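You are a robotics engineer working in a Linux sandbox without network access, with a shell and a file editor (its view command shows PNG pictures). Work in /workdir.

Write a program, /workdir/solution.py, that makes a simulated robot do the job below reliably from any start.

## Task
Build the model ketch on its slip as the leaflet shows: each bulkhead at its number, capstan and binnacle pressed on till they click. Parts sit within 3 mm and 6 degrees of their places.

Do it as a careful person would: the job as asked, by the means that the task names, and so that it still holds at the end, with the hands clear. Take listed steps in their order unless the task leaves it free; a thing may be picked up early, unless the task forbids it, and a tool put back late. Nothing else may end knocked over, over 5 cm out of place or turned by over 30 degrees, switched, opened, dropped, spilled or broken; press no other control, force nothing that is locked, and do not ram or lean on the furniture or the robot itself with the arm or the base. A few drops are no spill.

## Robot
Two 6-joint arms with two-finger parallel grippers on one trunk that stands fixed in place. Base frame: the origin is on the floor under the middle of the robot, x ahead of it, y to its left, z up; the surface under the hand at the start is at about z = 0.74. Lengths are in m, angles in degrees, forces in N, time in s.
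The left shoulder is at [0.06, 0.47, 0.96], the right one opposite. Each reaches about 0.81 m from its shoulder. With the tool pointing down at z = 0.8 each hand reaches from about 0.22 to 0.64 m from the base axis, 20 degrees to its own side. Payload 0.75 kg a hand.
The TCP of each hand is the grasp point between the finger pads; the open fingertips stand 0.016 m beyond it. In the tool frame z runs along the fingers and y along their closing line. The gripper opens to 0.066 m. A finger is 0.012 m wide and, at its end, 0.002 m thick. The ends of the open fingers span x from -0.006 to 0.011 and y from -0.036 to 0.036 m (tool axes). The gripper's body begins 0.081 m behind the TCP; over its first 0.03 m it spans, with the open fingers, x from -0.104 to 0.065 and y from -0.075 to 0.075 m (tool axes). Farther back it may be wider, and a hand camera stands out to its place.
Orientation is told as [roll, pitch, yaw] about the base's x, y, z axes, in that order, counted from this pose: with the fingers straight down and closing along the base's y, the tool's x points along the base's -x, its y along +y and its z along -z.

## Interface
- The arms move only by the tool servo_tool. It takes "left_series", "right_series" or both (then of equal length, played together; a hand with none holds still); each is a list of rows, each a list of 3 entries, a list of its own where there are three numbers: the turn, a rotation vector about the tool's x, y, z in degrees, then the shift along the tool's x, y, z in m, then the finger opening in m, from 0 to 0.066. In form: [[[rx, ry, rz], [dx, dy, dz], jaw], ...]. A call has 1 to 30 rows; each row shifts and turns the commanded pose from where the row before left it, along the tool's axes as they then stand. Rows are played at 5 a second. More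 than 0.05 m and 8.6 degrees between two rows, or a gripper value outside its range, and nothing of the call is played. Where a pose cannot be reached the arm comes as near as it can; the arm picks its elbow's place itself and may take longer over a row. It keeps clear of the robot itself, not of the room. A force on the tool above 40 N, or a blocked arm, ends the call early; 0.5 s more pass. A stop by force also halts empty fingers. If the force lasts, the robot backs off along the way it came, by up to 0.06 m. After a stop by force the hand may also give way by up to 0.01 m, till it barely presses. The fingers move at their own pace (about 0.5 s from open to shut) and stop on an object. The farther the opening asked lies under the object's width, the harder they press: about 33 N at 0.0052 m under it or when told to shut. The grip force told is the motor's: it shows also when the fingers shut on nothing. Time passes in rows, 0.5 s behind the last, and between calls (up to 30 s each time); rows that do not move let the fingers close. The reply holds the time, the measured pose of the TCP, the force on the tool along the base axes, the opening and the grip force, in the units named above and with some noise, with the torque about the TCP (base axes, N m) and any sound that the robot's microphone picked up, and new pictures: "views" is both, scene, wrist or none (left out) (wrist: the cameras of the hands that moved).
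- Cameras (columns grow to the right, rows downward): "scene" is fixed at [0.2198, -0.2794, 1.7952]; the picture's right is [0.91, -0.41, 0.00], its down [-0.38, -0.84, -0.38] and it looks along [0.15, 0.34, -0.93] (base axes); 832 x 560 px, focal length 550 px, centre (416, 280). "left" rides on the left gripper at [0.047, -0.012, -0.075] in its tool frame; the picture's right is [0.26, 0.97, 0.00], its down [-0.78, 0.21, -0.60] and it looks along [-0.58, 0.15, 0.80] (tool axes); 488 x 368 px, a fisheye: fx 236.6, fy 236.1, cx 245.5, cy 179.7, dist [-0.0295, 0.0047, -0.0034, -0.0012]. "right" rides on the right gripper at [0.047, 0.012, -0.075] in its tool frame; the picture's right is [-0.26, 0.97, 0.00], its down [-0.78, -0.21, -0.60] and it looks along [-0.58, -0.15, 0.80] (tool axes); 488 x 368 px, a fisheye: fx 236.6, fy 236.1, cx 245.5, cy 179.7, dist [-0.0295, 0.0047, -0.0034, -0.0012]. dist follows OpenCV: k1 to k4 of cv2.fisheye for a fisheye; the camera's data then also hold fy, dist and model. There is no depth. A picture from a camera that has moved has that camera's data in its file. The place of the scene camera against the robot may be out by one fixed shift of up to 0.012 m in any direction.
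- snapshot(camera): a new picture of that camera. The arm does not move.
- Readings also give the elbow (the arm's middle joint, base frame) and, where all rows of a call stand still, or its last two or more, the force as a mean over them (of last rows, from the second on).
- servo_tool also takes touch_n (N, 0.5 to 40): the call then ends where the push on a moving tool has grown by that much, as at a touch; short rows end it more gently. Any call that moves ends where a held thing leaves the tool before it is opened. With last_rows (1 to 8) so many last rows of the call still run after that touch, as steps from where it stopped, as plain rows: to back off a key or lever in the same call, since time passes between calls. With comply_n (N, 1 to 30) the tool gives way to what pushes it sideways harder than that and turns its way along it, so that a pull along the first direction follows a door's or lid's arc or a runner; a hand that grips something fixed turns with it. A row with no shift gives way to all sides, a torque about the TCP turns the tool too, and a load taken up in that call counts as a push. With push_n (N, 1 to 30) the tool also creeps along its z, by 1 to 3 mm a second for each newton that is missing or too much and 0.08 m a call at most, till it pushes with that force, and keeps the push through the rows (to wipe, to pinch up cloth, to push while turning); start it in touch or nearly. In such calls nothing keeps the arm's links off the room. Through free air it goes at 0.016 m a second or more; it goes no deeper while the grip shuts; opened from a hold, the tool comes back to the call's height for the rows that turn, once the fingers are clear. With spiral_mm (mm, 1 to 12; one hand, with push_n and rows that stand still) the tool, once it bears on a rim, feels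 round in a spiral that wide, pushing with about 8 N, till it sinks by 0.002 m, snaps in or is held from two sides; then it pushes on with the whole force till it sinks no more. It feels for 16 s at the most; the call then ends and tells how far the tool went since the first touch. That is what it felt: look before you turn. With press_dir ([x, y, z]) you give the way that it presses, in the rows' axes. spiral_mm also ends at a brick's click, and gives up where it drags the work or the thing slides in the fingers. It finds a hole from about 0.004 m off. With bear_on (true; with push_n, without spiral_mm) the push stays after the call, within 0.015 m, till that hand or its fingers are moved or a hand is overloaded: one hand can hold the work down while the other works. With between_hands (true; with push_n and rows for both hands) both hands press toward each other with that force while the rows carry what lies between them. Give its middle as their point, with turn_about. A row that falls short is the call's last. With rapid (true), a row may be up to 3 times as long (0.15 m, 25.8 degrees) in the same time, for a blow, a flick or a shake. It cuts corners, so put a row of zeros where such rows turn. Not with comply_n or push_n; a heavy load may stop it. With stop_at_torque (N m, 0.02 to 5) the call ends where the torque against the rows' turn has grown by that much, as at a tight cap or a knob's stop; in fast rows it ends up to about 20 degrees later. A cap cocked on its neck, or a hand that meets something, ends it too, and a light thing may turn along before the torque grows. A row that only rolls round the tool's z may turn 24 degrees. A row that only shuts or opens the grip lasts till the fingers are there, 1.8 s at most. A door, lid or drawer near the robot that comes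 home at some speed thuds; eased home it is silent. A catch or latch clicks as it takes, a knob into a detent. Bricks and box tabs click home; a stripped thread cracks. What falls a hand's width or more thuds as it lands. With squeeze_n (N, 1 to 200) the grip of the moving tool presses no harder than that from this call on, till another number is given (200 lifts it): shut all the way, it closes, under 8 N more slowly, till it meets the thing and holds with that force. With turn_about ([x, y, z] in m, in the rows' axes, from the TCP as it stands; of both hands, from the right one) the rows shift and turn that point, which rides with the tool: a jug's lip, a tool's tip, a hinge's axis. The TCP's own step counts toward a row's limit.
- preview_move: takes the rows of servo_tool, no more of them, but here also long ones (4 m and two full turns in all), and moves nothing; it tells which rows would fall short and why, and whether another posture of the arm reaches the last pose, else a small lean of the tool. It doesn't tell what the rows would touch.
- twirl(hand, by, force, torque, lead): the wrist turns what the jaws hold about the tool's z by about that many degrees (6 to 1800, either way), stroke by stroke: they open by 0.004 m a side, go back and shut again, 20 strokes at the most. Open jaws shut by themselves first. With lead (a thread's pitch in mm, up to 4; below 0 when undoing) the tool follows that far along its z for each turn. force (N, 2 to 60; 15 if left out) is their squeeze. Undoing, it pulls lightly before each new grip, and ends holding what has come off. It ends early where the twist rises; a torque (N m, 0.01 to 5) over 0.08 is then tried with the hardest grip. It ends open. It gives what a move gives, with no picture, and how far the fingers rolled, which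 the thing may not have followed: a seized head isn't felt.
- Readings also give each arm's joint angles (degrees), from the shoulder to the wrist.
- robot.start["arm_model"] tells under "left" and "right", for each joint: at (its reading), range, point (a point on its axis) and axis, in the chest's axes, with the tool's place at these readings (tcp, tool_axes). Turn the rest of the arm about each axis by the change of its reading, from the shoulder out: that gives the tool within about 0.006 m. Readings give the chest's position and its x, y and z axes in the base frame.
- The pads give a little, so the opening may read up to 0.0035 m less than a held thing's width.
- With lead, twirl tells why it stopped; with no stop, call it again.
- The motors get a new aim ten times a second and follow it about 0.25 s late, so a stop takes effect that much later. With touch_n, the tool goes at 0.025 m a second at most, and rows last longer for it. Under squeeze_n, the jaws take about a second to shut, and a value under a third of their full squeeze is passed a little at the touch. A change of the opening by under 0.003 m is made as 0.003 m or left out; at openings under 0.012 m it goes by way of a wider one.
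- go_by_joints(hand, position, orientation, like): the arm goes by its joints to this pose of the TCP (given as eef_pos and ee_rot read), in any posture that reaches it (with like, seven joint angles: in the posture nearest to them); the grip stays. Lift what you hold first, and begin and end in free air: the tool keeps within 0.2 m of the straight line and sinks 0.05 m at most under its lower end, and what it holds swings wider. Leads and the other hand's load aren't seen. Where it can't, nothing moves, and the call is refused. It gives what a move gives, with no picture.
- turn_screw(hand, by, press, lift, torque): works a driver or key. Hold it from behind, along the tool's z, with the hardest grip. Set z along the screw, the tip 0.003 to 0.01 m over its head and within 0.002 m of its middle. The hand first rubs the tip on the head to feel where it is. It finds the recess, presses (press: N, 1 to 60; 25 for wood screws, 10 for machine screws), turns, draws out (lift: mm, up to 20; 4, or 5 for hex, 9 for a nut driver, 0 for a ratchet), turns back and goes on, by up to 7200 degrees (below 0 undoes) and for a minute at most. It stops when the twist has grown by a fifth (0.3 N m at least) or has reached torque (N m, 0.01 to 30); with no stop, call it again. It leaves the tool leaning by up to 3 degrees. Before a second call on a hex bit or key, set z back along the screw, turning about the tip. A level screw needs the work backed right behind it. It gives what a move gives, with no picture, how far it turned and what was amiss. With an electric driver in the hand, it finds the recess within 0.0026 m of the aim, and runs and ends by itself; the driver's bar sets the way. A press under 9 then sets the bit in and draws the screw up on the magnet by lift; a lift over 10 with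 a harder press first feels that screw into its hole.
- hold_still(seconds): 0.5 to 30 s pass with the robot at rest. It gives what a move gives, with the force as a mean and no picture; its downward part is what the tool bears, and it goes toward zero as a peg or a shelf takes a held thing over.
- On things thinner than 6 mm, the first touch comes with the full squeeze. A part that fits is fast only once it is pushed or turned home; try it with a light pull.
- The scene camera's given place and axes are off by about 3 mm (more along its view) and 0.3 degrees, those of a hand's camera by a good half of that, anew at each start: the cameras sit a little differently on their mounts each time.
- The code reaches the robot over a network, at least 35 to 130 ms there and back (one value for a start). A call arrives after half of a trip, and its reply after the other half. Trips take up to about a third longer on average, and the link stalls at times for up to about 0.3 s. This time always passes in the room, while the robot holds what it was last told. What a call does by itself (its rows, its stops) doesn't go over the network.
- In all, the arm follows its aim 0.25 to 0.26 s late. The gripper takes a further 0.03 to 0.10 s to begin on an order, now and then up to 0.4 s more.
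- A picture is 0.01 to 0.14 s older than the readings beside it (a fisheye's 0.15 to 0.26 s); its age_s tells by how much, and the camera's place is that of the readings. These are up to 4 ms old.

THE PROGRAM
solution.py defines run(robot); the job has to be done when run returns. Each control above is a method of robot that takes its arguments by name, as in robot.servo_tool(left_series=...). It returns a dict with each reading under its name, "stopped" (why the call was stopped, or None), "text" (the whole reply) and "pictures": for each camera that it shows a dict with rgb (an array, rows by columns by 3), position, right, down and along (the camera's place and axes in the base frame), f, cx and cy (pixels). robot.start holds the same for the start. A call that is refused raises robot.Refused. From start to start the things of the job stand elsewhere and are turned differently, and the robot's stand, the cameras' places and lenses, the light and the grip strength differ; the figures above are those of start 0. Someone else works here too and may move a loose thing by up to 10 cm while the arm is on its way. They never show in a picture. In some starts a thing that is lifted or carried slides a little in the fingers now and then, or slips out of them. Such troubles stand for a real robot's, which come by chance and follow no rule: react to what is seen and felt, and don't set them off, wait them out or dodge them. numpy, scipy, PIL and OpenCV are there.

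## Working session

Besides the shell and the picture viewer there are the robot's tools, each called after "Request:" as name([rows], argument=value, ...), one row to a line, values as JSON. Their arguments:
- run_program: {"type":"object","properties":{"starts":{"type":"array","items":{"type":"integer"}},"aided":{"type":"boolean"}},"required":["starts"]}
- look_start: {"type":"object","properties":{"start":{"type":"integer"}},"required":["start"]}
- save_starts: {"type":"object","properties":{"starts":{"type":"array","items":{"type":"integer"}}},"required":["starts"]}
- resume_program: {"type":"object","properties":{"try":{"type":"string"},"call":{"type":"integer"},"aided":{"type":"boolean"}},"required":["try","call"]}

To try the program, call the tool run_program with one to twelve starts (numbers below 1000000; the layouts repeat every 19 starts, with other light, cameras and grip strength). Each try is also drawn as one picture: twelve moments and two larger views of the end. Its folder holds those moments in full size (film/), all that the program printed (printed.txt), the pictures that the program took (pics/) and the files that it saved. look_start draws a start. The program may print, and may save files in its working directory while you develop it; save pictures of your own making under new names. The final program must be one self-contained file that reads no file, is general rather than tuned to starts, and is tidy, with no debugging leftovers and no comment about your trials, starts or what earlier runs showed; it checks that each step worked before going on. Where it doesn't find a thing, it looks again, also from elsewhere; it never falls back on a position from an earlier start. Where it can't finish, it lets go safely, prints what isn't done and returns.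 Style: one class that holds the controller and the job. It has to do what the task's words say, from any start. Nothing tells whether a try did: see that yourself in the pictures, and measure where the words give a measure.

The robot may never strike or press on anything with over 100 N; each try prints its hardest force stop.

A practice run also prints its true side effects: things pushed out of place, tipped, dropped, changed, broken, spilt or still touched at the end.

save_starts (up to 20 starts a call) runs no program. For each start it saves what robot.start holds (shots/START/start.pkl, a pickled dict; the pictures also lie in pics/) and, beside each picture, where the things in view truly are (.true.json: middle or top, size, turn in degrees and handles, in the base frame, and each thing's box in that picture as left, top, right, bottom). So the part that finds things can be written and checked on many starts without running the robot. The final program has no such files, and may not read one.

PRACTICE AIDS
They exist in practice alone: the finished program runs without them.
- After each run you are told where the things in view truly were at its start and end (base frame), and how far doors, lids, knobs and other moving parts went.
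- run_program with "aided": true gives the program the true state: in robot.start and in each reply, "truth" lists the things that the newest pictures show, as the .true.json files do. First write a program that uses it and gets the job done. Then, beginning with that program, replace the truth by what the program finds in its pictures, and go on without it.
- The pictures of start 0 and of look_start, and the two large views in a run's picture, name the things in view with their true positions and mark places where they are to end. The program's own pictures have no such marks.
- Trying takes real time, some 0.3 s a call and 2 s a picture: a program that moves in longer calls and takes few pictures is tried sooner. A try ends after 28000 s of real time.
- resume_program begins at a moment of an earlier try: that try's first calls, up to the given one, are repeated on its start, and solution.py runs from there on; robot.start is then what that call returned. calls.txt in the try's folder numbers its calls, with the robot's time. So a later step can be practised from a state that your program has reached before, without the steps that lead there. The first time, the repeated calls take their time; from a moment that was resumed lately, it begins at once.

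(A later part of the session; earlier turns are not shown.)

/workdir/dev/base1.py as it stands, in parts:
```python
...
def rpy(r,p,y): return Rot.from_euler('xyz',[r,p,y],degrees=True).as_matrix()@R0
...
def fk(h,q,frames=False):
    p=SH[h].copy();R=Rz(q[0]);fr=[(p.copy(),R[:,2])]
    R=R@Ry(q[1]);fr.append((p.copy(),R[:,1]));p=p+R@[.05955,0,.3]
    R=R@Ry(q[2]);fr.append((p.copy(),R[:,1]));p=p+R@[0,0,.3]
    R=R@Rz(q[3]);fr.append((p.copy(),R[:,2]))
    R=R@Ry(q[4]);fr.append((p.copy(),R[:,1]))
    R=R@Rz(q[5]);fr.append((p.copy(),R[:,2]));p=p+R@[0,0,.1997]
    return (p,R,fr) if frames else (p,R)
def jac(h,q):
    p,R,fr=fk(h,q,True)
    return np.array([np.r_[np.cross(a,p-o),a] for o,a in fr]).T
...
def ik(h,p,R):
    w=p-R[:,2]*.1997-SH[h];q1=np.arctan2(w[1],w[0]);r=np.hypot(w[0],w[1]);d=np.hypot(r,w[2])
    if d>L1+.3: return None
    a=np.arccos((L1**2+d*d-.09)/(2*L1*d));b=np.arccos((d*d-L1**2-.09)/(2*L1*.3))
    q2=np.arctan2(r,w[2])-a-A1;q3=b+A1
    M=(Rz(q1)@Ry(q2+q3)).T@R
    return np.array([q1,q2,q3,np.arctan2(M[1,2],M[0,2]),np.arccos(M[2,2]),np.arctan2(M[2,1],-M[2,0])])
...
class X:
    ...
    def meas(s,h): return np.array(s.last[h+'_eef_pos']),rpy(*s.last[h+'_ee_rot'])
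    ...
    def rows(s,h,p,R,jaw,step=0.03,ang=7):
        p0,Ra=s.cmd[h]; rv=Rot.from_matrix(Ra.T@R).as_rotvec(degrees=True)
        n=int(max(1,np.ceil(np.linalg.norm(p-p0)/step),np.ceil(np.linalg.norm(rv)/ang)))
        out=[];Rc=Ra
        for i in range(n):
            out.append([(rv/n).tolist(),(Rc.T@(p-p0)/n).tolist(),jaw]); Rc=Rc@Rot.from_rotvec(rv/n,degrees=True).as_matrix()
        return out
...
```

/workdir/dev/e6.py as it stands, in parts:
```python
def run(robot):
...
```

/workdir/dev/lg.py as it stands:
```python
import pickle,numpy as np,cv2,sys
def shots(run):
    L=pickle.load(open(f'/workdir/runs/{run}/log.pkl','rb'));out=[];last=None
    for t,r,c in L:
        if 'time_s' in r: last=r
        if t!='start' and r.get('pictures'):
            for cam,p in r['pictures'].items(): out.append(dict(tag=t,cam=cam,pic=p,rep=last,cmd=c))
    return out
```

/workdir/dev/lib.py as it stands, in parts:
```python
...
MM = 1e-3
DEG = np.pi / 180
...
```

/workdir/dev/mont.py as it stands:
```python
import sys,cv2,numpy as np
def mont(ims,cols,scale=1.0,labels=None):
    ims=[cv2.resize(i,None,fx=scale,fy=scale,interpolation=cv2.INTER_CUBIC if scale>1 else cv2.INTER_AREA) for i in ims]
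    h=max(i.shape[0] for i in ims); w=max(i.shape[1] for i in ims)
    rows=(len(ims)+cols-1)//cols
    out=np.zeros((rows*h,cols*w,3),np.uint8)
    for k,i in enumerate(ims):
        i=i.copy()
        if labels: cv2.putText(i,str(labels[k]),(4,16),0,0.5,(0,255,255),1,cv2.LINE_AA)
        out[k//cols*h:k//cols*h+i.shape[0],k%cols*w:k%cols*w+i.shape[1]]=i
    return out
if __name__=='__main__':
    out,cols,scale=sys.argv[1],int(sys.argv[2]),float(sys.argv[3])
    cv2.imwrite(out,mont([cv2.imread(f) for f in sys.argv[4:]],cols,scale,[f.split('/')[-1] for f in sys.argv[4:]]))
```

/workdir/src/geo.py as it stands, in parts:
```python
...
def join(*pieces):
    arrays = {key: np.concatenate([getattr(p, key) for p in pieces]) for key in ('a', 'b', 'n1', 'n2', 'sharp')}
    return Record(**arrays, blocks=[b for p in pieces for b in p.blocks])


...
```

Request:
run_program(starts=[0,7], aided=true)

```text
start 0: the program ran to its end; ended at 130 s after 152 calls; force stops 0; side effects: none; picture: runs/008_start0/film.png
truly, at the start (base frame, m): keel building slip middle [0.552, 0.097, 0.791], turned -87.0 degrees; bulkhead middle [0.426, 0.439, 0.773], turned -2.0 degrees; bulkhead middle [0.558, 0.435, 0.773], turned -2.0 degrees; bulkhead middle [0.338, 0.442, 0.773], turned -2.0 degrees; bulkhead middle [0.602, 0.433, 0.773], turned -2.0 degrees; bulkhead middle [0.47, 0.438, 0.773], turned -2.0 degrees; bulkhead middle [0.382, 0.44, 0.773], turned -2.0 degrees; bulkhead middle [0.514, 0.436, 0.773], turned -2.0 degrees; ship deck middle [0.453, -0.192, 0.76], turned 0.0 degrees; ship cabin middle [0.274, -0.288, 0.758], turned -47.0 degrees; dinghy middle [0.629, -0.266, 0.753], turned -90.0 degrees; short mast middle [0.54, -0.308, 0.816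], turned -90.0 degrees; tall mast middle [0.59, -0.308, 0.841], turned -90.0 degrees; capstan middle [0.437, -0.324, 0.761], turned -90.0 degrees; binnacle middle [0.485, -0.292, 0.764], turned -90.0 degrees; bulkhead board middle [0.47, 0.438, 0.75], turned -92.0 degrees
truly, at the end (base frame, m): keel building slip middle [0.552, 0.097, 0.791], turned -87.0 degrees; bulkhead middle [0.426, 0.439, 0.773], turned -2.0 degrees; bulkhead middle [0.558, 0.435, 0.773], turned -2.0 degrees; bulkhead middle [0.338, 0.442, 0.773], turned -2.0 degrees; bulkhead middle [0.602, 0.433, 0.773], turned -2.0 degrees; bulkhead middle [0.47, 0.438, 0.773], turned -2.0 degrees; bulkhead middle [0.382, 0.44, 0.773], turned -2.0 degrees; bulkhead middle [0.514, 0.436, 0.773], turned -2.0 degrees; ship deck middle [0.453, -0.192, 0.76], turned 0.0 degrees; ship cabin middle [0.274, -0.288, 0.758], turned -47.0 degrees; dinghy middle [0.629, -0.266, 0.753], turned -90.0 degrees; short mast middle [0.54, -0.308, 0.816], turned -90.0 degrees; tall mast middle [0.59, -0.308, 0.841], turned -90.0 degrees; capstan middle [0.437, -0.324, 0.761], turned -90.0 degrees; binnacle middle [0.485, -0.292, 0.764], turned -90.0 degrees; bulkhead board middle [0.47, 0.438, 0.75], turned -92.0 degrees
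time_s: 2.0
left_eef_pos: [0.4516, 0.3381, 1.0183]
left_ee_rot: [0.3, 0.7, -0.1]
left_wrist_force: [-4.2, 1.6, -1.7]
left_wrist_torque: [-0.07, -0.26, -0.04]
left_width: 0.066
left_grasp_force: 0.1
left_joint angles: [18.7, 11.3, 0.0, 83.4, 0.0, 86.2, 18.5]
left_elbow: [0.171, 0.4331, 1.2429]
right_eef_pos: [0.3595, -0.3989, 0.9212]
right_ee_rot: [-0.5, 1.8, 0.3]
right_wrist_force: [10.2, 4.0, -0.9]
right_wrist_torque: [-0.12, 0.23, 0.01]
right_width: 0.066
right_grasp_force: 0.2
right_joint angles: [13.4, -1.9, 0.0, 120.0, -0.1, 63.8, 13.2]
right_elbow: [0.108, -0.459, 1.262]
chest position: [0.0, 0.0001, 0.96]
chest axes: [[1.0, -0.0001, 0.0], [0.0001, 1.0, 0.0], [0.0, 0.0, 1.0]]

start 7: the program ran to its end; ended at 129 s after 152 calls; force stops 0; side effects: none; picture: runs/008_start7/film.png
truly, at the start (base frame, m): keel building slip middle [0.418, 0.085, 0.791], turned -89.0 degrees; bulkhead middle [0.375, 0.441, 0.773], turned 4.0 degrees; bulkhead middle [0.507, 0.45, 0.773], turned 4.0 degrees; bulkhead middle [0.287, 0.434, 0.773], turned 4.0 degrees; bulkhead middle [0.551, 0.453, 0.773], turned 4.0 degrees; bulkhead middle [0.419, 0.444, 0.773], turned 4.0 degrees; bulkhead middle [0.331, 0.437, 0.773], turned 4.0 degrees; bulkhead middle [0.463, 0.447, 0.773], turned 4.0 degrees; ship deck middle [0.408, -0.215, 0.76], turned -3.0 degrees; ship cabin middle [0.248, -0.35, 0.761], turned 36.0 degrees; dinghy middle [0.354, -0.297, 0.756], turned -179.0 degrees; short mast middle [0.488, -0.336, 0.816], turned -93.0 degrees; tall mast middle [0.538, -0.339, 0.841], turned -93.0 degrees; capstan middle [0.402, -0.297, 0.761], turned -93.0 degrees; binnacle middle [0.453, -0.331, 0.757], turned -89.0 degrees; ship fittings board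 middle [0.407, -0.263, 0.755], turned -93.0 degrees
truly, at the end (base frame, m): keel building slip middle [0.418, 0.085, 0.791], turned -89.0 degrees; bulkhead middle [0.375, 0.441, 0.773], turned 4.0 degrees; bulkhead middle [0.507, 0.45, 0.773], turned 4.0 degrees; bulkhead middle [0.287, 0.434, 0.773], turned 4.0 degrees; bulkhead middle [0.551, 0.453, 0.773], turned 4.0 degrees; bulkhead middle [0.419, 0.444, 0.773], turned 4.0 degrees; bulkhead middle [0.331, 0.437, 0.773], turned 4.0 degrees; bulkhead middle [0.463, 0.447, 0.773], turned 4.0 degrees; ship deck middle [0.408, -0.215, 0.76], turned -3.0 degrees; ship cabin middle [0.248, -0.35, 0.761], turned 36.0 degrees; dinghy middle [0.354, -0.297, 0.756], turned -179.0 degrees; short mast middle [0.488, -0.336, 0.816], turned -93.0 degrees; tall mast middle [0.538, -0.339, 0.841], turned -93.0 degrees; capstan middle [0.402, -0.297, 0.761], turned -93.0 degrees; binnacle middle [0.453, -0.331, 0.757], turned -89.0 degrees; bulkhead board middle [0.419, 0.444, 0.75], turned -86.0 degrees
time_s: 1.7
left_eef_pos: [0.3622, 0.2085, 1.0176]
left_ee_rot: [0.4, 0.5, -0.1]
left_wrist_force: [0.6, 1.2, -0.1]
left_wrist_torque: [-0.07, 0.04, 0.03]
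left_width: 0.066
left_grasp_force: 0.0
left_joint angles: [40.8, 8.6, 0.0, 87.3, 0.0, 84.8, 40.7]
left_elbow: [0.138, 0.4021, 1.2479]
right_eef_pos: [0.3591, -0.3989, 0.9221]
right_ee_rot: [-0.3, 1.7, 0.1]
right_wrist_force: [9.9, 3.4, -0.6]
right_wrist_torque: [-0.07, 0.24, 0.04]
right_width: 0.066
right_grasp_force: 0.1
right_joint angles: [13.3, -2.2, 0.0, 120.1, 0.1, 63.8, 13.1]
right_elbow: [0.1072, -0.4589, 1.2619]
chest position: [-0.0002, -0.0, 0.9599]
chest axes: [[1.0, -0.0001, 0.0], [0.0001, 1.0, 0.0], [0.0, 0.0, 1.0]]
```

```bash
cd /workdir/dev; cat > c7.py <<'E'
from tools import *
for run in('008_start0','008_start7'):
    D=pickle.load(open(f'/workdir/runs/{run}/band.pkl','rb'))
    for b in range(6):
        d=D[b*25:b*25+25];qc=np.array([x[1] for x in d])/DEG;q=np.array([x[2] for x in d])/DEG
        dq=np.diff(q,axis=0);e=(qc-q)[1:];line=''
        for j in range(6):
            up=dq[:,j]>.15;dn=dq[:,j]<-.15
            line+=' | %+.2f(%.2f) %+.2f(%.2f)'%(e[up,j].mean(),e[up,j].std(),e[dn,j].mean(),e[dn,j].std())
        print(run[-1],d[0][0][0],q[0,[1,2,4]].round(0),line)
d=D[25:50];qc=np.array([x[1] for x in d])/DEG;q=np.array([x[2] for x in d])/DEG
for i in range(1,25): print(' '.join('%+.2f>%+.2f e%+.2f |'%(qc[i,j]-qc[i-1,j],q[i,j]-q[i-1,j],qc[i,j]-q[i,j]) for j in(0,1,2,4)),d[i][3])
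E
python c7.py 2>/dev/null
```

```text
0 r [ -2. 120.  64.]  | +0.15(0.14) -0.06(0.02) | +0.02(0.32) -1.88(0.10) | +0.13(0.09) -0.91(0.30) | +0.11(0.16) -0.03(0.10) | +0.26(0.23) -0.14(0.17) | +0.20(0.34) -0.24(0.22)
0 r [29. 77. 60.]  | +0.17(0.05) -0.11(0.06) | -0.26(0.00) -2.56(0.00) | -0.01(0.46) -0.76(0.14) | +0.03(0.13) -0.28(0.10) | -0.01(0.09) +0.03(0.19) | -0.03(0.20) -0.18(0.15)
0 r [38. 53. 86.]  | +0.22(0.05) -0.16(0.07) | -0.36(0.42) -1.69(0.00) | -0.23(0.36) -1.02(0.39) | +0.08(0.20) -0.20(0.16) | +0.17(0.27) -0.14(0.24) | +0.14(0.21) -0.05(0.08)
0 l [ -2. 120.  64.]  | +0.23(0.12) -0.19(0.05) | -0.54(0.80) -1.71(0.03) | -0.03(0.18) -0.89(0.08) | +0.08(0.12) -0.14(0.09) | +0.17(0.13) -0.19(0.11) | +0.13(0.10) -0.12(0.18)
0 l [29. 77. 60.]  | +0.10(0.03) -0.08(0.06) | -0.20(0.11) -2.58(0.06) | -0.30(0.32) -0.50(0.52) | +0.36(0.15) +0.07(0.14) | +0.26(0.16) +0.03(0.29) | +0.05(0.23) -0.07(0.19)
0 l [38. 53. 86.]  | +0.07(0.10) -0.13(0.07) | -0.15(0.20) -2.64(0.01) | -0.10(0.42) -0.86(0.30) | +0.30(0.12) -0.01(0.12) | +0.25(0.28) -0.07(0.27) | +0.11(0.21) -0.25(0.14)
7 r [ -2. 120.  64.]  | +0.18(0.08) -0.07(0.11) | -0.04(0.07) -1.53(0.16) | -0.03(0.07) -0.62(0.06) | +0.07(0.05) -0.09(0.08) | +0.13(0.27) -0.31(0.21) | +0.08(0.05) +0.18(0.14)
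7 r [29. 77. 60.]  | +0.22(0.10) -0.15(0.09) | -0.83(0.40) -2.69(0.00) | -0.06(0.31) -0.52(0.20) | -0.14(0.10) -0.33(0.15) | +0.09(0.26) -0.19(0.23) | +0.14(0.24) -0.18(0.12)
7 r [38. 53. 86.]  | +0.20(0.03) -0.18(0.04) | -0.25(0.28) +nan(nan) | -0.14(0.46) -0.52(0.14) | +0.07(0.17) -0.32(0.07) | -0.05(0.32) -0.03(0.22) | +0.23(0.06) -0.16(0.12)
7 l [ -2. 120.  64.]  | +0.28(0.07) -0.05(0.10) | -0.02(0.13) -1.65(0.13) | +0.00(0.24) -0.82(0.21) | +0.02(0.17) -0.22(0.10) | +0.20(0.16) -0.14(0.22) | +0.26(0.12) +0.15(0.18)
7 l [29. 77. 60.]  | +0.05(0.01) -0.12(0.08) | -0.29(0.22) -2.70(0.07) | -0.08(0.15) -0.44(0.20) | +0.39(0.21) +0.02(0.16) | +0.18(0.23) -0.29(0.36) | +0.31(0.12) -0.25(0.23)
7 l [39. 53. 86.]  | +0.01(0.00) -0.14(0.12) | -0.29(0.35) -2.56(0.34) | -0.58(0.37) -0.76(0.43) | +0.26(0.17) -0.04(0.19) | +0.04(0.22) +0.02(0.32) | +0.11(0.14) -0.19(0.18)
+0.27>+0.28 e+0.12 | -0.80>+0.20 e-1.22 | -1.04>-1.76 e-0.21 | +0.89>+0.89 e-0.27 | 23.5
-0.68>-0.34 e-0.22 | +1.04>+0.25 e-0.43 | -0.80>-0.37 e-0.64 | -0.53>-0.41 e-0.38 | 24.2
+0.01>-0.03 e-0.18 | +0.10>+0.02 e-0.35 | +0.29>+0.05 e-0.40 | -0.18>-0.17 e-0.40 | 25.0
+0.08>-0.02 e-0.08 | -1.75>-0.01 e-2.10 | -1.00>-1.08 e-0.32 | -0.09>+0.11 e-0.60 | 25.8
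+0.15>-0.00 e+0.08 | +0.06>-0.12 e-1.91 | +0.41>+0.25 e-0.16 | +0.08>-0.35 e-0.17 | 26.6
+0.00>-0.01 e+0.08 | +0.00>-0.02 e-1.89 | +0.00>+0.03 e-0.19 | +0.00>-0.01 e-0.15 | 27.4
+0.18>-0.01 e+0.27 | -0.04>+0.06 e-1.99 | -0.02>-0.11 e-0.10 | -0.17>-0.23 e-0.09 | 28.1
-0.59>-0.26 e-0.06 | +0.52>+0.04 e-1.51 | -2.14>-1.41 e-0.83 | +0.90>+0.44 e+0.37 | 28.9
+0.01>-0.00 e-0.06 | +0.30>-0.04 e-1.17 | +1.15>-0.12 e+0.44 | +0.51>+0.71 e+0.17 | 29.7
-0.18>-0.09 e-0.14 | -0.07>+0.07 e-1.32 | +0.54>+0.87 e+0.11 | -0.31>-0.07 e-0.07 | 30.5
-0.14>-0.21 e-0.07 | +0.57>-0.04 e-0.71 | +0.28>+0.16 e+0.24 | +0.00>-0.14 e+0.07 | 31.2
+0.00>-0.01 e-0.06 | +0.00>-0.02 e-0.69 | +0.00>+0.09 e+0.14 | +0.00>-0.07 e+0.14 | 32.0
+0.27>+0.00 e+0.20 | +0.10>+0.03 e-0.62 | +0.07>+0.01 e+0.21 | +0.09>+0.07 e+0.16 | 32.8
-0.26>-0.06 e+0.00 | +0.13>+0.10 e-0.59 | -1.42>-0.72 e-0.49 | -0.70>-0.11 e-0.43 | 33.6
+0.35>+0.08 e+0.27 | -1.45>-0.09 e-1.95 | +0.75>-0.01 e+0.27 | +0.29>-0.19 e+0.06 | 34.4
+0.38>+0.34 e+0.31 | -1.34>-0.60 e-2.69 | +2.78>+2.71 e+0.34 | -1.22>-0.74 e-0.43 | 35.1
-0.09>-0.03 e+0.26 | +0.52>-0.14 e-2.03 | -0.50>+0.12 e-0.28 | -0.25>-0.19 e-0.49 | 35.9
+0.00>+0.04 e+0.22 | +0.00>-0.01 e-2.02 | +0.00>+0.01 e-0.30 | +0.00>-0.01 e-0.48 | 36.7
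+0.14>+0.14 e+0.22 | +0.09>-0.01 e-1.92 | +0.03>+0.23 e-0.50 | +0.09>-0.53 e+0.14 | 37.6
-0.20>+0.00 e+0.03 | +0.10>-0.02 e-1.80 | -0.28>-0.18 e-0.60 | -0.17>+0.04 e-0.07 | 38.4
+0.00>+0.04 e-0.01 | +0.32>-0.01 e-1.47 | -0.10>-0.08 e-0.61 | -0.29>+0.01 e-0.37 | 39.1
-0.51>-0.25 e-0.26 | -0.79>+0.03 e-2.29 | +0.63>+0.38 e-0.37 | -0.19>-0.59 e+0.04 | 39.9
+0.24>-0.02 e-0.00 | +0.62>-0.02 e-1.65 | -0.52>-0.12 e-0.77 | +0.00>+0.05 e-0.01 | 40.7
+0.00>+0.03 e-0.04 | +0.00>+0.01 e-1.66 | +0.00>-0.04 e-0.73 | +0.00>+0.01 e-0.02 | 41.5
```

```bash
cd /workdir; cat > dev/e7.py <<'E'
def run(robot):
    x=X(robot);D=[];h='left';p,e=[0.42,0.05,0.95],(0,-35,0)
    r=robot.go_by_joints(hand=h,position=p,orientation=list(e));x.last=r
    x.cmd[h]=(np.array(p),rpy(*e));q=ik(h,*x.cmd[h])
    def step(tag,q,n=0):
        P,R=fk(h,q)
        r=robot.servo_tool(**{h+'_series':x.rows(h,P,R,0.066)+[[[0,0,0],[0,0,0],0.066]]*n});x.last=r;x.cmd[h]=(P,R)
        D.append((tag,q.copy(),ik(h,*x.meas(h)),r['time_s'],r[h+'_wrist_force']))
    for j,s in((4,.1),(2,.1),(0,.05),(1,.1)):
        q=q+np.radians(np.eye(6)[j]*2);step('big',q)
        for i in range(10): q=q+np.radians(np.eye(6)[j]*s);step(f'j{j+1}',q)
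    P,R=fk(h,q)
    for i in range(14):
        P=P-[0,0,0.001];q=ik(h,P,R);step('down',q)
    pickle.dump(D,open('band.pkl','wb'));print('\n'*3000)
E
cat dev/base1.py dev/e7.py > solution.py
cat > dev/c8.py <<'E'
from tools import *
D=pickle.load(open(f'/workdir/runs/{sys.argv[1]}/band.pkl','rb'))
for a,b in zip(D,D[1:]): print('%4s'%b[0],'dq',' '.join('%+.2f'%v for v in (b[2]-a[2])/DEG),' e',' '.join('%+.2f'%v for v in (b[1]-b[2])/DEG),' dp',' '.join('%+.1f'%v for v in (fk('left',b[2])[0]-fk('left',a[2])[0])/MM),b[4])
E
```

```text
(no output)
```

Request:
run_program(starts=[7], aided=true)

```text
start 7: the program ran to its end; ended at 47 s after 59 calls; force stops 0; side effects: none; picture: runs/009_start7/film.png
truly, at the start (base frame, m): keel building slip middle [0.418, 0.085, 0.791], turned -89.0 degrees; bulkhead middle [0.375, 0.441, 0.773], turned 4.0 degrees; bulkhead middle [0.507, 0.45, 0.773], turned 4.0 degrees; bulkhead middle [0.287, 0.434, 0.773], turned 4.0 degrees; bulkhead middle [0.551, 0.453, 0.773], turned 4.0 degrees; bulkhead middle [0.419, 0.444, 0.773], turned 4.0 degrees; bulkhead middle [0.331, 0.437, 0.773], turned 4.0 degrees; bulkhead middle [0.463, 0.447, 0.773], turned 4.0 degrees; ship deck middle [0.408, -0.215, 0.76], turned -3.0 degrees; ship cabin middle [0.248, -0.35, 0.761], turned 36.0 degrees; dinghy middle [0.354, -0.297, 0.756], turned -179.0 degrees; short mast middle [0.488, -0.336, 0.816], turned -93.0 degrees; tall mast middle [0.538, -0.339, 0.841], turned -93.0 degrees; capstan middle [0.402, -0.297, 0.761], turned -93.0 degrees; binnacle middle [0.453, -0.331, 0.757], turned -89.0 degrees; ship fittings board middle [0.407, -0.263, 0.755], turned -93.0 degrees
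truly, at the end (base frame, m): keel building slip middle [0.418, 0.085, 0.791], turned -89.0 degrees; bulkhead middle [0.375, 0.441, 0.773], turned 4.0 degrees; bulkhead middle [0.507, 0.45, 0.773], turned 4.0 degrees; bulkhead middle [0.287, 0.434, 0.773], turned 4.0 degrees; bulkhead middle [0.551, 0.453, 0.773], turned 4.0 degrees; bulkhead middle [0.419, 0.444, 0.773], turned 4.0 degrees; bulkhead middle [0.331, 0.437, 0.773], turned 4.0 degrees; bulkhead middle [0.463, 0.447, 0.773], turned 4.0 degrees; ship deck middle [0.408, -0.215, 0.76], turned -3.0 degrees; ship cabin middle [0.248, -0.35, 0.761], turned 36.0 degrees; dinghy middle [0.354, -0.297, 0.756], turned -179.0 degrees; short mast middle [0.488, -0.336, 0.816], turned -93.0 degrees; tall mast middle [0.538, -0.339, 0.841], turned -93.0 degrees; capstan middle [0.402, -0.297, 0.761], turned -93.0 degrees; binnacle middle [0.453, -0.331, 0.757], turned -89.0 degrees; ketch leaflet middle [0.664, 0.102, 0.873], turned -87.0 degrees
```

```bash
cd /workdir/dev; python c8.py 009_start7
```

```text
  j5 dq +0.03 +0.00 -0.00 -0.11 +0.01 +0.08  e -0.10 -0.46 -0.48 +0.28 +0.71 +0.06  dp -0.1 +0.1 -0.2 [2.6, -3.6, 2.1]
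  j5 dq -0.06 +0.03 -0.01 +0.19 +0.17 +0.01  e -0.04 -0.50 -0.46 +0.09 +0.65 +0.05  dp -0.1 +0.3 +0.0 [0.6, -0.7, 1.3]
  j5 dq -0.00 -0.02 +0.06 +0.01 -0.03 -0.03  e -0.04 -0.48 -0.52 +0.08 +0.77 +0.08  dp -0.1 +0.1 -0.1 [0.6, -0.5, 2.1]
  j5 dq +0.02 -0.04 +0.13 -0.13 +0.53 -0.03  e -0.06 -0.43 -0.65 +0.21 +0.34 +0.11  dp -0.9 +2.3 -0.8 [-3.0, 7.3, -0.1]
  j5 dq -0.03 +0.06 -0.07 +0.03 +0.13 -0.03  e -0.03 -0.49 -0.58 +0.18 +0.31 +0.14  dp -0.1 +0.0 -0.1 [0.6, -0.1, 1.2]
  j5 dq +0.02 +0.01 -0.02 -0.11 +0.02 +0.25  e -0.05 -0.50 -0.55 +0.29 +0.39 -0.11  dp -0.1 -0.0 -0.1 [-3.9, 5.6, -0.7]
  j5 dq +0.00 +0.00 +0.00 +0.00 +0.00 +0.00  e -0.05 -0.50 -0.55 +0.29 +0.49 -0.11  dp +0.0 +0.0 +0.0 [-3.3, 5.8, -0.9]
  j5 dq +0.00 +0.07 -0.18 +0.06 +0.75 -0.05  e -0.05 -0.57 -0.37 +0.22 -0.15 -0.06  dp -0.1 +1.9 +0.2 [-6.9, 13.0, -0.9]
  j5 dq -0.01 +0.02 -0.05 +0.02 +0.13 -0.00  e -0.04 -0.59 -0.31 +0.20 -0.18 -0.06  dp -0.0 +0.2 +0.1 [-6.3, 12.4, -2.3]
  j5 dq -0.01 +0.01 -0.04 -0.01 +0.03 +0.01  e -0.04 -0.60 -0.28 +0.21 -0.11 -0.07  dp +0.0 -0.1 +0.1 [-6.7, 11.2, -2.0]
 big dq -0.01 -0.03 +1.15 -0.11 +0.10 +0.03  e -0.03 -0.58 +0.57 +0.32 -0.21 -0.09  dp -3.0 +4.6 -6.6 [2.1, -2.7, 2.8]
  j3 dq -0.02 -0.07 +0.48 +0.09 -0.12 -0.09  e -0.01 -0.50 +0.19 +0.23 -0.09 -0.01  dp -0.9 +1.4 -1.9 [1.4, -3.8, 3.3]
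  j3 dq +0.02 +0.08 -0.11 -0.08 +0.14 +0.07  e -0.02 -0.58 +0.40 +0.31 -0.23 -0.08  dp +0.0 +0.1 -0.3 [1.9, -2.7, 3.2]
  j3 dq +0.02 -0.04 +0.40 +0.02 -0.24 -0.08  e -0.04 -0.54 +0.10 +0.29 +0.01 -0.00  dp -0.5 +0.9 -1.8 [1.9, -3.9, 3.8]
  j3 dq -0.01 +0.07 -0.08 -0.10 +0.09 -0.03  e -0.04 -0.62 +0.28 +0.40 -0.08 +0.03  dp -0.2 -0.1 -0.4 [-2.1, 4.2, 0.8]
  j3 dq -0.01 +0.01 +0.02 +0.04 +0.07 -0.05  e -0.03 -0.63 +0.36 +0.35 -0.16 +0.07  dp -0.1 +0.3 -0.2 [1.4, -3.0, 1.9]
  j3 dq -0.02 -0.06 +0.30 +0.12 -0.10 -0.02  e -0.01 -0.57 +0.16 +0.24 -0.05 +0.09  dp -0.4 +0.8 -0.9 [2.1, -3.7, 3.9]
  j3 dq +0.03 +0.03 +0.21 +0.12 -0.07 -0.06  e -0.04 -0.59 +0.05 +0.12 +0.02 +0.15  dp +0.1 +0.9 -1.2 [-0.2, -2.5, 2.3]
  j3 dq -0.01 +0.04 -0.02 -0.07 +0.11 +0.02  e -0.03 -0.64 +0.17 +0.18 -0.09 +0.13  dp -0.3 +0.2 -0.4 [2.4, -2.7, 2.1]
  j3 dq -0.04 -0.03 +0.33 +0.04 -0.06 -0.11  e +0.01 -0.60 -0.06 +0.15 -0.03 +0.24  dp -0.9 +0.9 -1.5 [2.7, -4.8, 3.0]
  j3 dq +0.03 -0.02 +0.01 -0.22 +0.04 +0.15  e -0.02 -0.59 +0.02 +0.36 -0.07 +0.09  dp -0.4 +0.2 -0.3 [-2.0, 2.6, 1.4]
 big dq +1.64 -0.03 +0.08 +0.27 -0.03 +0.03  e +0.33 -0.56 -0.05 +0.09 -0.04 +0.06  dp +11.8 +10.6 +0.3 [-1.9, 2.0, 2.4]
  j1 dq +0.23 +0.08 -0.14 -0.21 +0.13 +0.25  e +0.16 -0.63 +0.08 +0.30 -0.17 -0.19  dp +1.2 +1.2 -0.3 [-1.7, 1.4, 2.7]
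  j1 dq +0.07 -0.03 +0.09 +0.01 -0.09 +0.02  e +0.13 -0.61 -0.00 +0.28 -0.09 -0.22  dp +0.4 +0.5 -0.2 [-1.0, -0.3, 2.7]
  j1 dq +0.08 +0.03 +0.02 +0.03 -0.04 +0.11  e +0.10 -0.63 -0.02 +0.25 -0.05 -0.33  dp +0.6 +0.5 -0.3 [-0.8, -0.2, 2.4]
  j1 dq +0.01 -0.00 +0.05 +0.01 -0.04 -0.02  e +0.15 -0.63 -0.07 +0.24 -0.01 -0.31  dp +0.0 +0.1 -0.2 [0.1, -1.1, 1.8]
  j1 dq +0.08 -0.04 +0.04 -0.02 +0.02 -0.18  e +0.12 -0.59 -0.11 +0.26 -0.03 -0.13  dp +0.4 +0.7 +0.1 [-0.9, -0.1, 2.0]
  j1 dq +0.08 +0.12 -0.16 -0.08 +0.17 +0.05  e +0.09 -0.72 +0.06 +0.34 -0.20 -0.18  dp +0.5 +0.4 -0.4 [-0.5, -0.8, 2.6]
  j1 dq +0.02 +0.00 +0.02 +0.00 -0.02 +0.00  e +0.12 -0.72 +0.04 +0.34 -0.17 -0.18  dp +0.1 +0.1 -0.1 [-0.2, 0.1, 2.9]
  j1 dq +0.19 -0.02 +0.08 +0.01 -0.09 +0.04  e -0.02 -0.70 -0.04 +0.32 -0.08 -0.23  dp +1.2 +1.2 -0.2 [1.2, -3.4, 2.6]
  j1 dq +0.09 +0.02 +0.03 +0.01 -0.03 -0.04  e -0.06 -0.72 -0.07 +0.31 -0.04 -0.19  dp +0.6 +0.6 -0.3 [1.5, -3.5, 1.9]
  j1 dq +0.09 -0.01 +0.10 -0.00 -0.17 -0.06  e -0.09 -0.71 -0.17 +0.31 +0.13 -0.13  dp +0.5 +0.4 -0.5 [1.9, -5.4, 3.3]
 big dq +0.01 +1.72 +0.04 +0.25 +0.16 -0.04  e -0.11 -0.43 -0.22 +0.07 -0.03 -0.09  dp -0.3 +2.1 -15.4 [-5.3, 10.7, -0.6]
  j2 dq -0.00 +0.09 -0.12 -0.19 +0.18 +0.13  e -0.11 -0.42 -0.10 +0.26 -0.21 -0.22  dp -0.4 -0.0 -0.5 [-4.9, 8.9, 0.9]
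  j2 dq +0.02 -0.05 +0.09 -0.05 -0.18 -0.06  e -0.13 -0.27 -0.18 +0.31 -0.03 -0.15  dp -0.0 -0.2 -0.1 [0.0, -0.3, 3.0]
  j2 dq -0.01 +0.19 -0.17 +0.00 -0.07 +0.07  e -0.12 -0.36 -0.01 +0.30 +0.04 -0.22  dp +0.4 -0.8 -0.8 [-0.1, -1.4, 4.1]
  j2 dq -0.01 +0.09 +0.17 +0.11 -0.12 -0.20  e -0.11 -0.36 -0.19 +0.19 +0.16 -0.02  dp -0.2 +0.4 -1.6 [-2.3, 2.7, 3.0]
  j2 dq -0.00 +0.14 -0.05 +0.09 +0.06 -0.01  e -0.11 -0.40 -0.14 +0.10 +0.10 -0.02  dp +0.2 +0.2 -0.9 [0.6, -2.5, 4.5]
  j2 dq +0.03 +0.10 -0.00 -0.05 +0.03 +0.01  e -0.14 -0.40 -0.14 +0.15 +0.07 -0.03  dp +0.0 +0.3 -1.0 [-3.0, 4.3, 1.6]
  j2 dq +0.00 +0.01 +0.02 +0.01 -0.02 -0.02  e -0.14 -0.32 -0.15 +0.14 +0.10 -0.01  dp +0.0 +0.0 -0.2 [-2.8, 4.2, 2.9]
  j2 dq -0.02 +0.32 +0.03 -0.09 +0.08 +0.07  e -0.12 -0.53 -0.19 +0.24 +0.02 -0.08  dp -0.7 +0.5 -3.2 [-3.7, 7.0, 1.0]
  j2 dq +0.04 +0.01 -0.03 -0.11 +0.03 +0.11  e -0.15 -0.44 -0.15 +0.35 -0.01 -0.19  dp -0.0 +0.1 -0.1 [-3.6, 6.1, 1.3]
  j2 dq -0.02 +0.04 -0.04 +0.03 +0.11 -0.03  e -0.13 -0.39 -0.11 +0.32 -0.12 -0.15  dp -0.1 +0.1 -0.1 [0.4, -2.5, 3.3]
down dq -0.01 +0.00 +0.10 +0.03 -0.08 -0.08  e -0.12 -0.31 -0.13 +0.33 -0.17 -0.17  dp -0.2 +0.1 -0.5 [1.0, -3.1, 4.6]
down dq +0.03 -0.06 +0.29 -0.07 -0.27 -0.04  e -0.15 -0.18 -0.35 +0.45 -0.02 -0.23  dp -0.4 +0.4 -1.1 [1.6, -2.7, 4.5]
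down dq -0.05 +0.10 +0.02 +0.07 +0.02 -0.13  e -0.10 -0.20 -0.30 +0.42 -0.16 -0.19  dp -0.3 -0.0 -0.9 [-0.4, 1.1, 3.2]
down dq +0.03 +0.03 +0.08 +0.00 -0.21 -0.03  e -0.14 -0.15 -0.31 +0.47 -0.08 -0.26  dp +0.2 -0.1 -0.7 [-0.4, 0.0, 4.6]
down dq +0.02 +0.10 -0.03 -0.09 -0.04 +0.04  e -0.16 -0.18 -0.20 +0.60 -0.16 -0.40  dp +0.0 -0.1 -0.9 [-0.5, -0.5, 4.5]
down dq -0.00 +0.11 -0.04 +0.05 +0.04 -0.06  e -0.16 -0.21 -0.10 +0.59 -0.31 -0.43  dp +0.1 +0.1 -0.7 [-0.8, 0.5, 4.0]
down dq -0.02 +0.16 +0.02 +0.13 -0.15 -0.35  e -0.13 -0.29 -0.04 +0.51 -0.28 -0.17  dp +0.2 -0.3 -1.3 [0.7, -2.3, 4.1]
down dq -0.01 +0.01 +0.04 +0.02 -0.04 -0.04  e -0.13 -0.23 -0.01 +0.53 -0.37 -0.23  dp -0.1 +0.0 -0.3 [0.6, -1.4, 4.8]
down dq +0.02 +0.09 +0.05 +0.04 -0.23 +0.10  e -0.15 -0.24 +0.01 +0.54 -0.26 -0.43  dp +0.3 -0.3 -1.0 [0.0, -0.5, 4.4]
down dq +0.01 +0.17 -0.08 -0.05 +0.04 +0.00  e -0.16 -0.33 +0.16 +0.63 -0.42 -0.52  dp +0.0 -0.0 -1.2 [-0.9, 0.4, 4.1]
down dq +0.00 +0.07 +0.06 +0.04 -0.11 -0.08  e -0.16 -0.33 +0.17 +0.64 -0.43 -0.54  dp +0.0 -0.0 -0.9 [-0.9, 0.6, 3.9]
down dq +0.00 +0.02 +0.22 +0.15 -0.32 -0.21  e -0.16 -0.27 +0.02 +0.54 -0.23 -0.43  dp +0.1 +0.0 -1.1 [1.0, -2.7, 4.3]
down dq -0.02 +0.05 +0.09 +0.04 -0.11 -0.11  e -0.14 -0.24 -0.01 +0.54 -0.24 -0.41  dp -0.2 -0.0 -0.9 [0.8, -3.1, 4.7]
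down dq +0.03 +0.05 +0.16 +0.14 -0.31 -0.17  e -0.17 -0.22 -0.10 +0.44 -0.05 -0.34  dp +0.4 +0.0 -1.1 [1.3, -1.5, 4.9]
```

```bash
cd /workdir; cat > dev/e7.py <<'E'
def run(robot):
    x=X(robot);D=[];h='left';p,e=[0.42,0.05,0.95],(0,-35,0)
    r=robot.go_by_joints(hand=h,position=p,orientation=list(e));x.last=r
    x.cmd[h]=(np.array(p),rpy(*e));q=ik(h,*x.cmd[h])
    def step(tag,q,n=0):
        P,R=fk(h,q)
        r=robot.servo_tool(**{h+'_series':x.rows(h,P,R,0.066)+[[[0,0,0],[0,0,0],0.066]]*n});x.last=r;x.cmd[h]=(P,R)
        D.append((tag,q.copy(),ik(h,*x.meas(h)),r['time_s'],r[h+'_wrist_force'],r[h+'_wrist_torque'],r[h+'_joint angles']))
    for j,s,n,m in((5,.1,0,12),(4,.1,3,12),(4,.2,0,10),(3,.15,0,10)):
        q=q+np.radians(np.eye(6)[j]*2);step('big',q)
        for i in range(m): q=q+np.radians(np.eye(6)[j]*s);step(f'j{j+1}',q,n)
    pickle.dump(D,open('band.pkl','wb'));print('\n'*3000)
E
cat dev/base1.py dev/e7.py > solution.py
cat > dev/c8.py <<'E'
from tools import *
from kin import jac
D=pickle.load(open(f'/workdir/runs/{sys.argv[1]}/band.pkl','rb'))
for a,b in zip(D,D[1:]): print('%4s'%b[0],' e',' '.join('%+.2f'%v for v in (b[1]-b[2])/DEG),' dp',' '.join('%+.1f'%v for v in (fk('left',b[2])[0]-fk('left',a[2])[0])/MM),' tau',' '.join('%+.2f'%v for v in -jac('left',b[2]).T@np.r_[b[4],b[5]]))
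E
```

```text
(no output)
```

Request:
run_program(starts=[0], aided=true)

```text
start 0: the program ran to its end; ended at 47 s after 49 calls; force stops 0; side effects: none; picture: runs/010_start0/film.png
truly, at the start (base frame, m): keel building slip middle [0.552, 0.097, 0.791], turned -87.0 degrees; bulkhead middle [0.426, 0.439, 0.773], turned -2.0 degrees; bulkhead middle [0.558, 0.435, 0.773], turned -2.0 degrees; bulkhead middle [0.338, 0.442, 0.773], turned -2.0 degrees; bulkhead middle [0.602, 0.433, 0.773], turned -2.0 degrees; bulkhead middle [0.47, 0.438, 0.773], turned -2.0 degrees; bulkhead middle [0.382, 0.44, 0.773], turned -2.0 degrees; bulkhead middle [0.514, 0.436, 0.773], turned -2.0 degrees; ship deck middle [0.453, -0.192, 0.76], turned 0.0 degrees; ship cabin middle [0.274, -0.288, 0.758], turned -47.0 degrees; dinghy middle [0.629, -0.266, 0.753], turned -90.0 degrees; short mast middle [0.54, -0.308, 0.816], turned -90.0 degrees; tall mast middle [0.59, -0.308, 0.841], turned -90.0 degrees; capstan middle [0.437, -0.324, 0.761], turned -90.0 degrees; binnacle middle [0.485, -0.292, 0.764], turned -90.0 degrees; bulkhead board middle [0.47, 0.438, 0.75], turned -92.0 degrees
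truly, at the end (base frame, m): keel building slip middle [0.552, 0.097, 0.791], turned -87.0 degrees; bulkhead middle [0.426, 0.439, 0.773], turned -2.0 degrees; bulkhead middle [0.558, 0.435, 0.773], turned -2.0 degrees; bulkhead middle [0.338, 0.442, 0.773], turned -2.0 degrees; bulkhead middle [0.602, 0.433, 0.773], turned -2.0 degrees; bulkhead middle [0.47, 0.438, 0.773], turned -2.0 degrees; bulkhead middle [0.382, 0.44, 0.773], turned -2.0 degrees; bulkhead middle [0.514, 0.436, 0.773], turned -2.0 degrees; ship deck middle [0.453, -0.192, 0.76], turned 0.0 degrees; ship cabin middle [0.274, -0.288, 0.758], turned -47.0 degrees; dinghy middle [0.629, -0.266, 0.753], turned -90.0 degrees; short mast middle [0.54, -0.308, 0.816], turned -90.0 degrees; tall mast middle [0.59, -0.308, 0.841], turned -90.0 degrees; capstan middle [0.437, -0.324, 0.761], turned -90.0 degrees; binnacle middle [0.485, -0.292, 0.764], turned -90.0 degrees; ketch leaflet middle [0.745, 0.111, 0.873], turned -84.0 degrees
```

```bash
cd /workdir/dev; python c8.py 010_start0
```

```text
  j6  e -0.05 -0.33 -0.68 +0.23 +0.14 +0.46  dp +0.0 -0.2 -0.1  tau -0.52 +0.76 -0.28 +0.02 -0.77 +0.09
  j6  e -0.04 -0.40 -0.56 +0.23 +0.06 +0.46  dp +0.1 -0.2 +0.0  tau +0.06 +1.02 -0.30 +0.11 -0.83 +0.05
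  j6  e -0.06 -0.38 -0.58 +0.33 +0.10 -0.17  dp -0.1 -0.0 -0.1  tau -1.20 -1.22 -4.06 +0.59 -2.50 +0.03
  j6  e -0.05 -0.49 -0.35 +0.45 -0.07 -0.27  dp +0.0 -0.4 -0.0  tau -0.71 +0.03 -1.53 +0.11 -1.32 -0.03
  j6  e -0.05 -0.49 -0.35 +0.45 -0.07 -0.17  dp +0.0 +0.0 +0.0  tau -0.99 -0.17 -1.65 +0.11 -1.36 +0.01
  j6  e -0.06 -0.52 -0.31 +0.46 -0.09 -0.08  dp +0.1 -0.1 +0.0  tau -0.00 +0.30 -0.23 +0.01 -0.41 -0.03
  j6  e -0.02 -0.56 -0.29 +0.17 -0.16 +0.12  dp +0.4 +0.2 +0.2  tau -0.53 +0.91 +0.47 -0.13 -0.17 +0.07
  j6  e -0.00 -0.58 -0.30 +0.16 -0.15 +0.26  dp -0.1 -0.1 -0.2  tau -0.49 +1.04 +0.50 -0.12 -0.21 +0.11
  j6  e -0.01 -0.55 -0.36 +0.17 -0.06 +0.28  dp +0.0 -0.0 -0.1  tau -0.82 +0.73 +0.17 -0.14 -0.37 +0.09
  j6  e -0.00 -0.54 -0.39 +0.16 -0.04 +0.40  dp -0.1 +0.0 -0.1  tau -0.26 +0.42 -0.07 +0.01 -0.35 +0.06
  j6  e -0.00 -0.55 -0.40 +0.15 -0.03 +0.51  dp -0.0 -0.0 -0.1  tau -0.93 +0.86 +0.01 -0.14 -0.52 +0.08
  j6  e -0.00 -0.56 -0.41 +0.15 -0.02 +0.62  dp -0.0 -0.0 -0.1  tau -0.47 +0.91 +0.35 -0.10 -0.23 +0.09
 big  e +0.03 -0.56 -0.44 +0.22 +0.20 +0.09  dp -2.0 +5.8 -1.2  tau -0.58 -0.23 -1.62 +0.19 -1.01 +0.05
  j5  e +0.05 -0.59 -0.44 +0.17 +0.22 +0.15  dp -0.1 +0.2 -0.2  tau -0.20 +1.05 +0.66 -0.28 +0.08 +0.01
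  j5  e +0.03 -0.60 -0.44 +0.28 +0.31 +0.08  dp -0.1 +0.1 -0.3  tau +0.15 +0.50 +0.39 -0.03 +0.18 +0.04
  j5  e +0.04 -0.60 -0.59 +0.21 +0.49 +0.11  dp -0.2 +0.3 -0.7  tau +0.52 +1.19 +1.91 -0.36 +0.86 -0.01
  j5  e +0.02 -0.66 -0.51 +0.28 +0.45 +0.04  dp +0.0 +0.2 -0.3  tau +0.64 +1.27 +2.08 -0.30 +0.97 +0.03
  j5  e +0.02 -0.64 -0.60 +0.23 +0.51 +0.10  dp -0.1 +0.5 -0.2  tau +0.43 +0.30 +0.55 -0.04 +0.31 +0.01
  j5  e +0.05 -0.63 -0.64 +0.01 +0.43 +0.17  dp +0.1 +0.8 +0.1  tau -0.36 +0.13 -0.60 +0.16 -0.41 +0.02
  j5  e +0.06 -0.65 -0.62 +0.01 +0.52 +0.17  dp +0.0 -0.1 +0.0  tau -0.54 +0.52 -0.52 +0.06 -0.56 +0.04
  j5  e +0.05 -0.62 -0.68 +0.01 +0.71 +0.10  dp -0.0 +0.0 -0.1  tau -0.11 +0.30 -0.36 +0.12 -0.31 +0.04
  j5  e +0.00 -0.59 -0.43 +0.17 +0.15 -0.01  dp -0.1 +1.4 +1.2  tau -1.01 -0.54 -2.61 +0.41 -1.67 +0.01
  j5  e +0.03 -0.64 -0.35 +0.13 +0.06 +0.10  dp -0.1 +0.2 -0.0  tau -1.48 -0.19 -1.90 +0.11 -1.31 +0.03
  j5  e +0.03 -0.62 -0.38 +0.14 +0.23 +0.02  dp -0.0 -0.1 +0.0  tau -0.31 +0.94 +0.26 -0.05 -0.20 +0.07
  j5  e +0.04 -0.68 -0.33 +0.10 +0.23 +0.05  dp +0.0 +0.1 -0.2  tau +0.08 +0.67 +0.10 +0.06 -0.18 +0.00
 big  e -0.00 -0.70 -0.26 +0.23 +0.09 -0.08  dp -1.9 +7.0 -0.6  tau -0.84 -0.88 -2.87 +0.43 -1.73 -0.05
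  j5  e +0.01 -0.68 -0.30 +0.18 +0.21 -0.05  dp -0.1 +0.4 +0.0  tau +0.34 +0.78 +0.63 -0.15 +0.02 -0.03
  j5  e +0.00 -0.77 -0.23 +0.24 +0.31 -0.07  dp -0.1 +0.1 -0.6  tau +0.40 +1.48 +2.53 -0.57 +1.11 -0.00
  j5  e +0.02 -0.68 -0.57 +0.18 +0.23 -0.19  dp -1.0 +2.1 -1.0  tau -0.50 -0.74 -2.42 +0.41 -1.38 -0.01
  j5  e +0.01 -0.72 -0.45 +0.22 +0.10 -0.18  dp -0.1 +0.7 +0.1  tau -1.34 -0.25 -2.35 +0.21 -1.63 +0.01
  j5  e -0.01 -0.71 -0.47 +0.25 +0.35 -0.13  dp +0.1 -0.0 +0.0  tau -0.68 -0.02 -0.50 -0.09 -0.35 -0.03
  j5  e +0.00 -0.76 -0.41 +0.22 +0.45 -0.10  dp +0.0 +0.1 -0.1  tau -0.25 +0.88 +0.95 -0.39 +0.28 -0.03
  j5  e -0.02 -0.75 -0.43 +0.26 -0.14 -0.09  dp -0.8 +2.8 -0.3  tau -0.55 -0.83 -2.79 +0.41 -1.83 -0.03
  j5  e -0.03 -0.78 -0.36 +0.27 +0.03 -0.13  dp +0.2 -0.1 +0.1  tau +0.36 +0.76 +0.23 -0.03 -0.33 +0.00
  j5  e -0.03 -0.79 -0.37 +0.26 +0.25 -0.12  dp -0.0 +0.0 -0.1  tau +0.17 -0.14 -0.45 +0.14 -0.18 -0.01
  j5  e -0.05 -0.79 -0.39 +0.26 +0.47 -0.12  dp +0.1 +0.1 -0.1  tau +1.42 +0.52 +1.13 +0.11 +0.73 +0.01
 big  e -0.06 -0.75 -0.39 +0.46 +0.08 -0.13  dp +4.2 +2.9 +3.5  tau -1.36 -0.28 -2.24 +0.34 -1.74 +0.07
  j4  e -0.04 -0.83 -0.27 +0.48 -0.03 -0.07  dp +0.3 -0.1 +0.2  tau -1.32 -0.59 -2.26 +0.33 -1.54 +0.07
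  j4  e -0.04 -0.78 -0.33 +0.63 +0.04 -0.15  dp +0.0 +0.0 +0.1  tau -0.44 -0.56 -1.72 +0.42 -1.01 +0.04
  j4  e -0.03 -0.78 -0.33 +0.28 +0.06 -0.11  dp +1.2 +0.3 +0.9  tau -1.48 -0.70 -3.02 +0.46 -1.97 +0.00
  j4  e -0.05 -0.81 -0.25 +0.45 +0.02 -0.16  dp +0.2 -0.1 +0.2  tau -1.38 -0.20 -2.74 +0.42 -1.97 +0.03
  j4  e -0.04 -0.83 -0.22 +0.60 +0.01 -0.17  dp +0.0 -0.1 +0.0  tau -0.56 -0.85 -2.30 +0.56 -1.32 +0.02
  j4  e -0.06 -0.85 -0.20 +0.15 +0.02 -0.01  dp +1.7 +0.5 +1.0  tau -0.73 -0.47 -1.53 +0.33 -0.89 +0.03
  j4  e -0.06 -0.85 -0.20 +0.30 +0.02 -0.01  dp +0.0 +0.0 +0.0  tau -0.44 -0.12 -0.80 +0.05 -0.54 +0.00
  j4  e -0.06 -0.85 -0.20 +0.45 +0.02 -0.01  dp +0.0 +0.0 +0.0  tau -0.49 -0.61 -2.38 +0.45 -1.51 -0.02
  j4  e -0.05 -0.83 -0.09 +0.52 -0.31 -0.12  dp +0.0 +0.7 +0.9  tau -1.21 -0.66 -3.08 +0.65 -1.98 +0.07
  j4  e -0.05 -0.85 -0.04 +0.68 -0.33 -0.15  dp +0.1 -0.1 +0.1  tau -1.32 -0.36 -2.56 +0.43 -1.79 +0.05
```

```bash
cd /workdir; cat > dev/e8.py <<'E'
def run(robot):
    x=X(robot);rng=np.random.default_rng(2);D=np.pi/180;out={}
    for h,p,e in(('left',[0.42,0.05,0.95],(0,-35,0)),('right',[0.40,0.0,0.97],(0,-20,50)),('left',[0.42,0.44,0.95],(0,-20,90))):
        r=robot.go_by_joints(hand=h,position=p,orientation=list(e));x.last=r
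        x.cmd[h]=(np.array(p),rpy(*e));R=rpy(*e)
        def send(*poses):
            rows=[]
            for P,Rr in poses: rows+=x.rows(h,P,Rr,0.066,0.045,8);x.cmd[h]=(P,Rr)
            x.last=robot.servo_tool(**{h+'_series':rows});return x.meas(h)[0]
        def up(q):
            k=0.5*np.sin(q[1])+0.5
            return np.array([.15,-.2,-.1,.1,.1,.1])*D,np.array([-.12,-1.7-1.7*np.sin(max(q[1],0)),-.7,-.15,-.15,-.15])*D
        for strat in(1,2,3,4):
            for trial in range(5):
                goal=np.array(p)+rng.normal(size=3)*[.01,.01,.003];qg=ik(h,goal,R);errs=[]
                hi,lo=up(qg);s=np.sign(ik(h,goal-[0,0,.01],R)-qg+1e-9);s[0]=1
                send((goal+[0,0,.05],R))
                qc=qg+np.where(s>0,hi,lo)
                back=-s*(hi-lo+np.array([.3,.5,.3,.5,.5,1.2])*D)
                m=send(fk(h,qc+back),fk(h,qc))
                if strat in(2,4): way=s.copy()
                for it in range(5):
                    errs.append(np.linalg.norm((m-goal)[:2])*1000)
                    if it==2: goal=goal+rng.normal(size=3)*[.0012,.0012,0];errs.append(np.linalg.norm((m-goal)[:2])*1000)
                    P,Rc=x.cmd[h];d=goal-m
                    if strat==1: m=send((P+d*[1,1,0]-[0,0,.0007],Rc))
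                    if strat==3:
                        qc=ik(h,P+d,Rc);m=send(fk(h,qc+back),fk(h,qc))
                    if strat in(2,4):
                        qm=ik(h,*x.meas(h));qc=ik(h,P,Rc)
                        if strat==2: dq=np.linalg.solve(jac(h,qm),np.r_[d[:2],0,0,0,0])
                        else: dq=np.r_[np.linalg.solve(jac(h,qm)[:3,:3],np.r_[d[:2],0]),0,0,0]
                        down=np.linalg.solve(jac(h,qm),np.r_[0,0,-1,0,0,0]) if strat==2 else np.r_[np.linalg.solve(jac(h,qm)[:3,:3],[0,0,-1]),0,0,0]
                        dq=dq+down*max(0,-dq[1]/down[1]);dq[1]=max(dq[1],0)
                        new=np.where(np.abs(dq)>.02*D,np.sign(dq),way);qc=qc+dq+(new-way)/2*(hi-lo)*.8;way=new
                        m=send(fk(h,qc+[0,0,0,0,0,1.5*D]),fk(h,qc))
                errs.append(np.linalg.norm((m-goal)[:2])*1000);dz=(m-goal)[2]*1000
                P,Rc=x.cmd[h];m2=send((P-[0,0,.004],Rc),(P-[0,0,.008],Rc))
                out.setdefault((h,p[1],strat),[]).append(errs+[dz,np.linalg.norm((m2-m)[:2])*1000,(m2-m)[2]*1000])
        robot.go_by_joints(hand=h,position=[0.3,0.45 if h=='left' else -.45,1.0],orientation=[0,0,0])
    np.set_printoptions(precision=1,suppress=True,linewidth=150)
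    with open('out.txt','w') as f:
        for k,v in out.items(): print(k,'rms',np.sqrt(np.mean(np.square(v),0)),'max',np.abs(v).max(0),file=f)
    print('\n'*3000)
E
cat dev/base1.py dev/e8.py > solution.py
```

```text
(no output)
```

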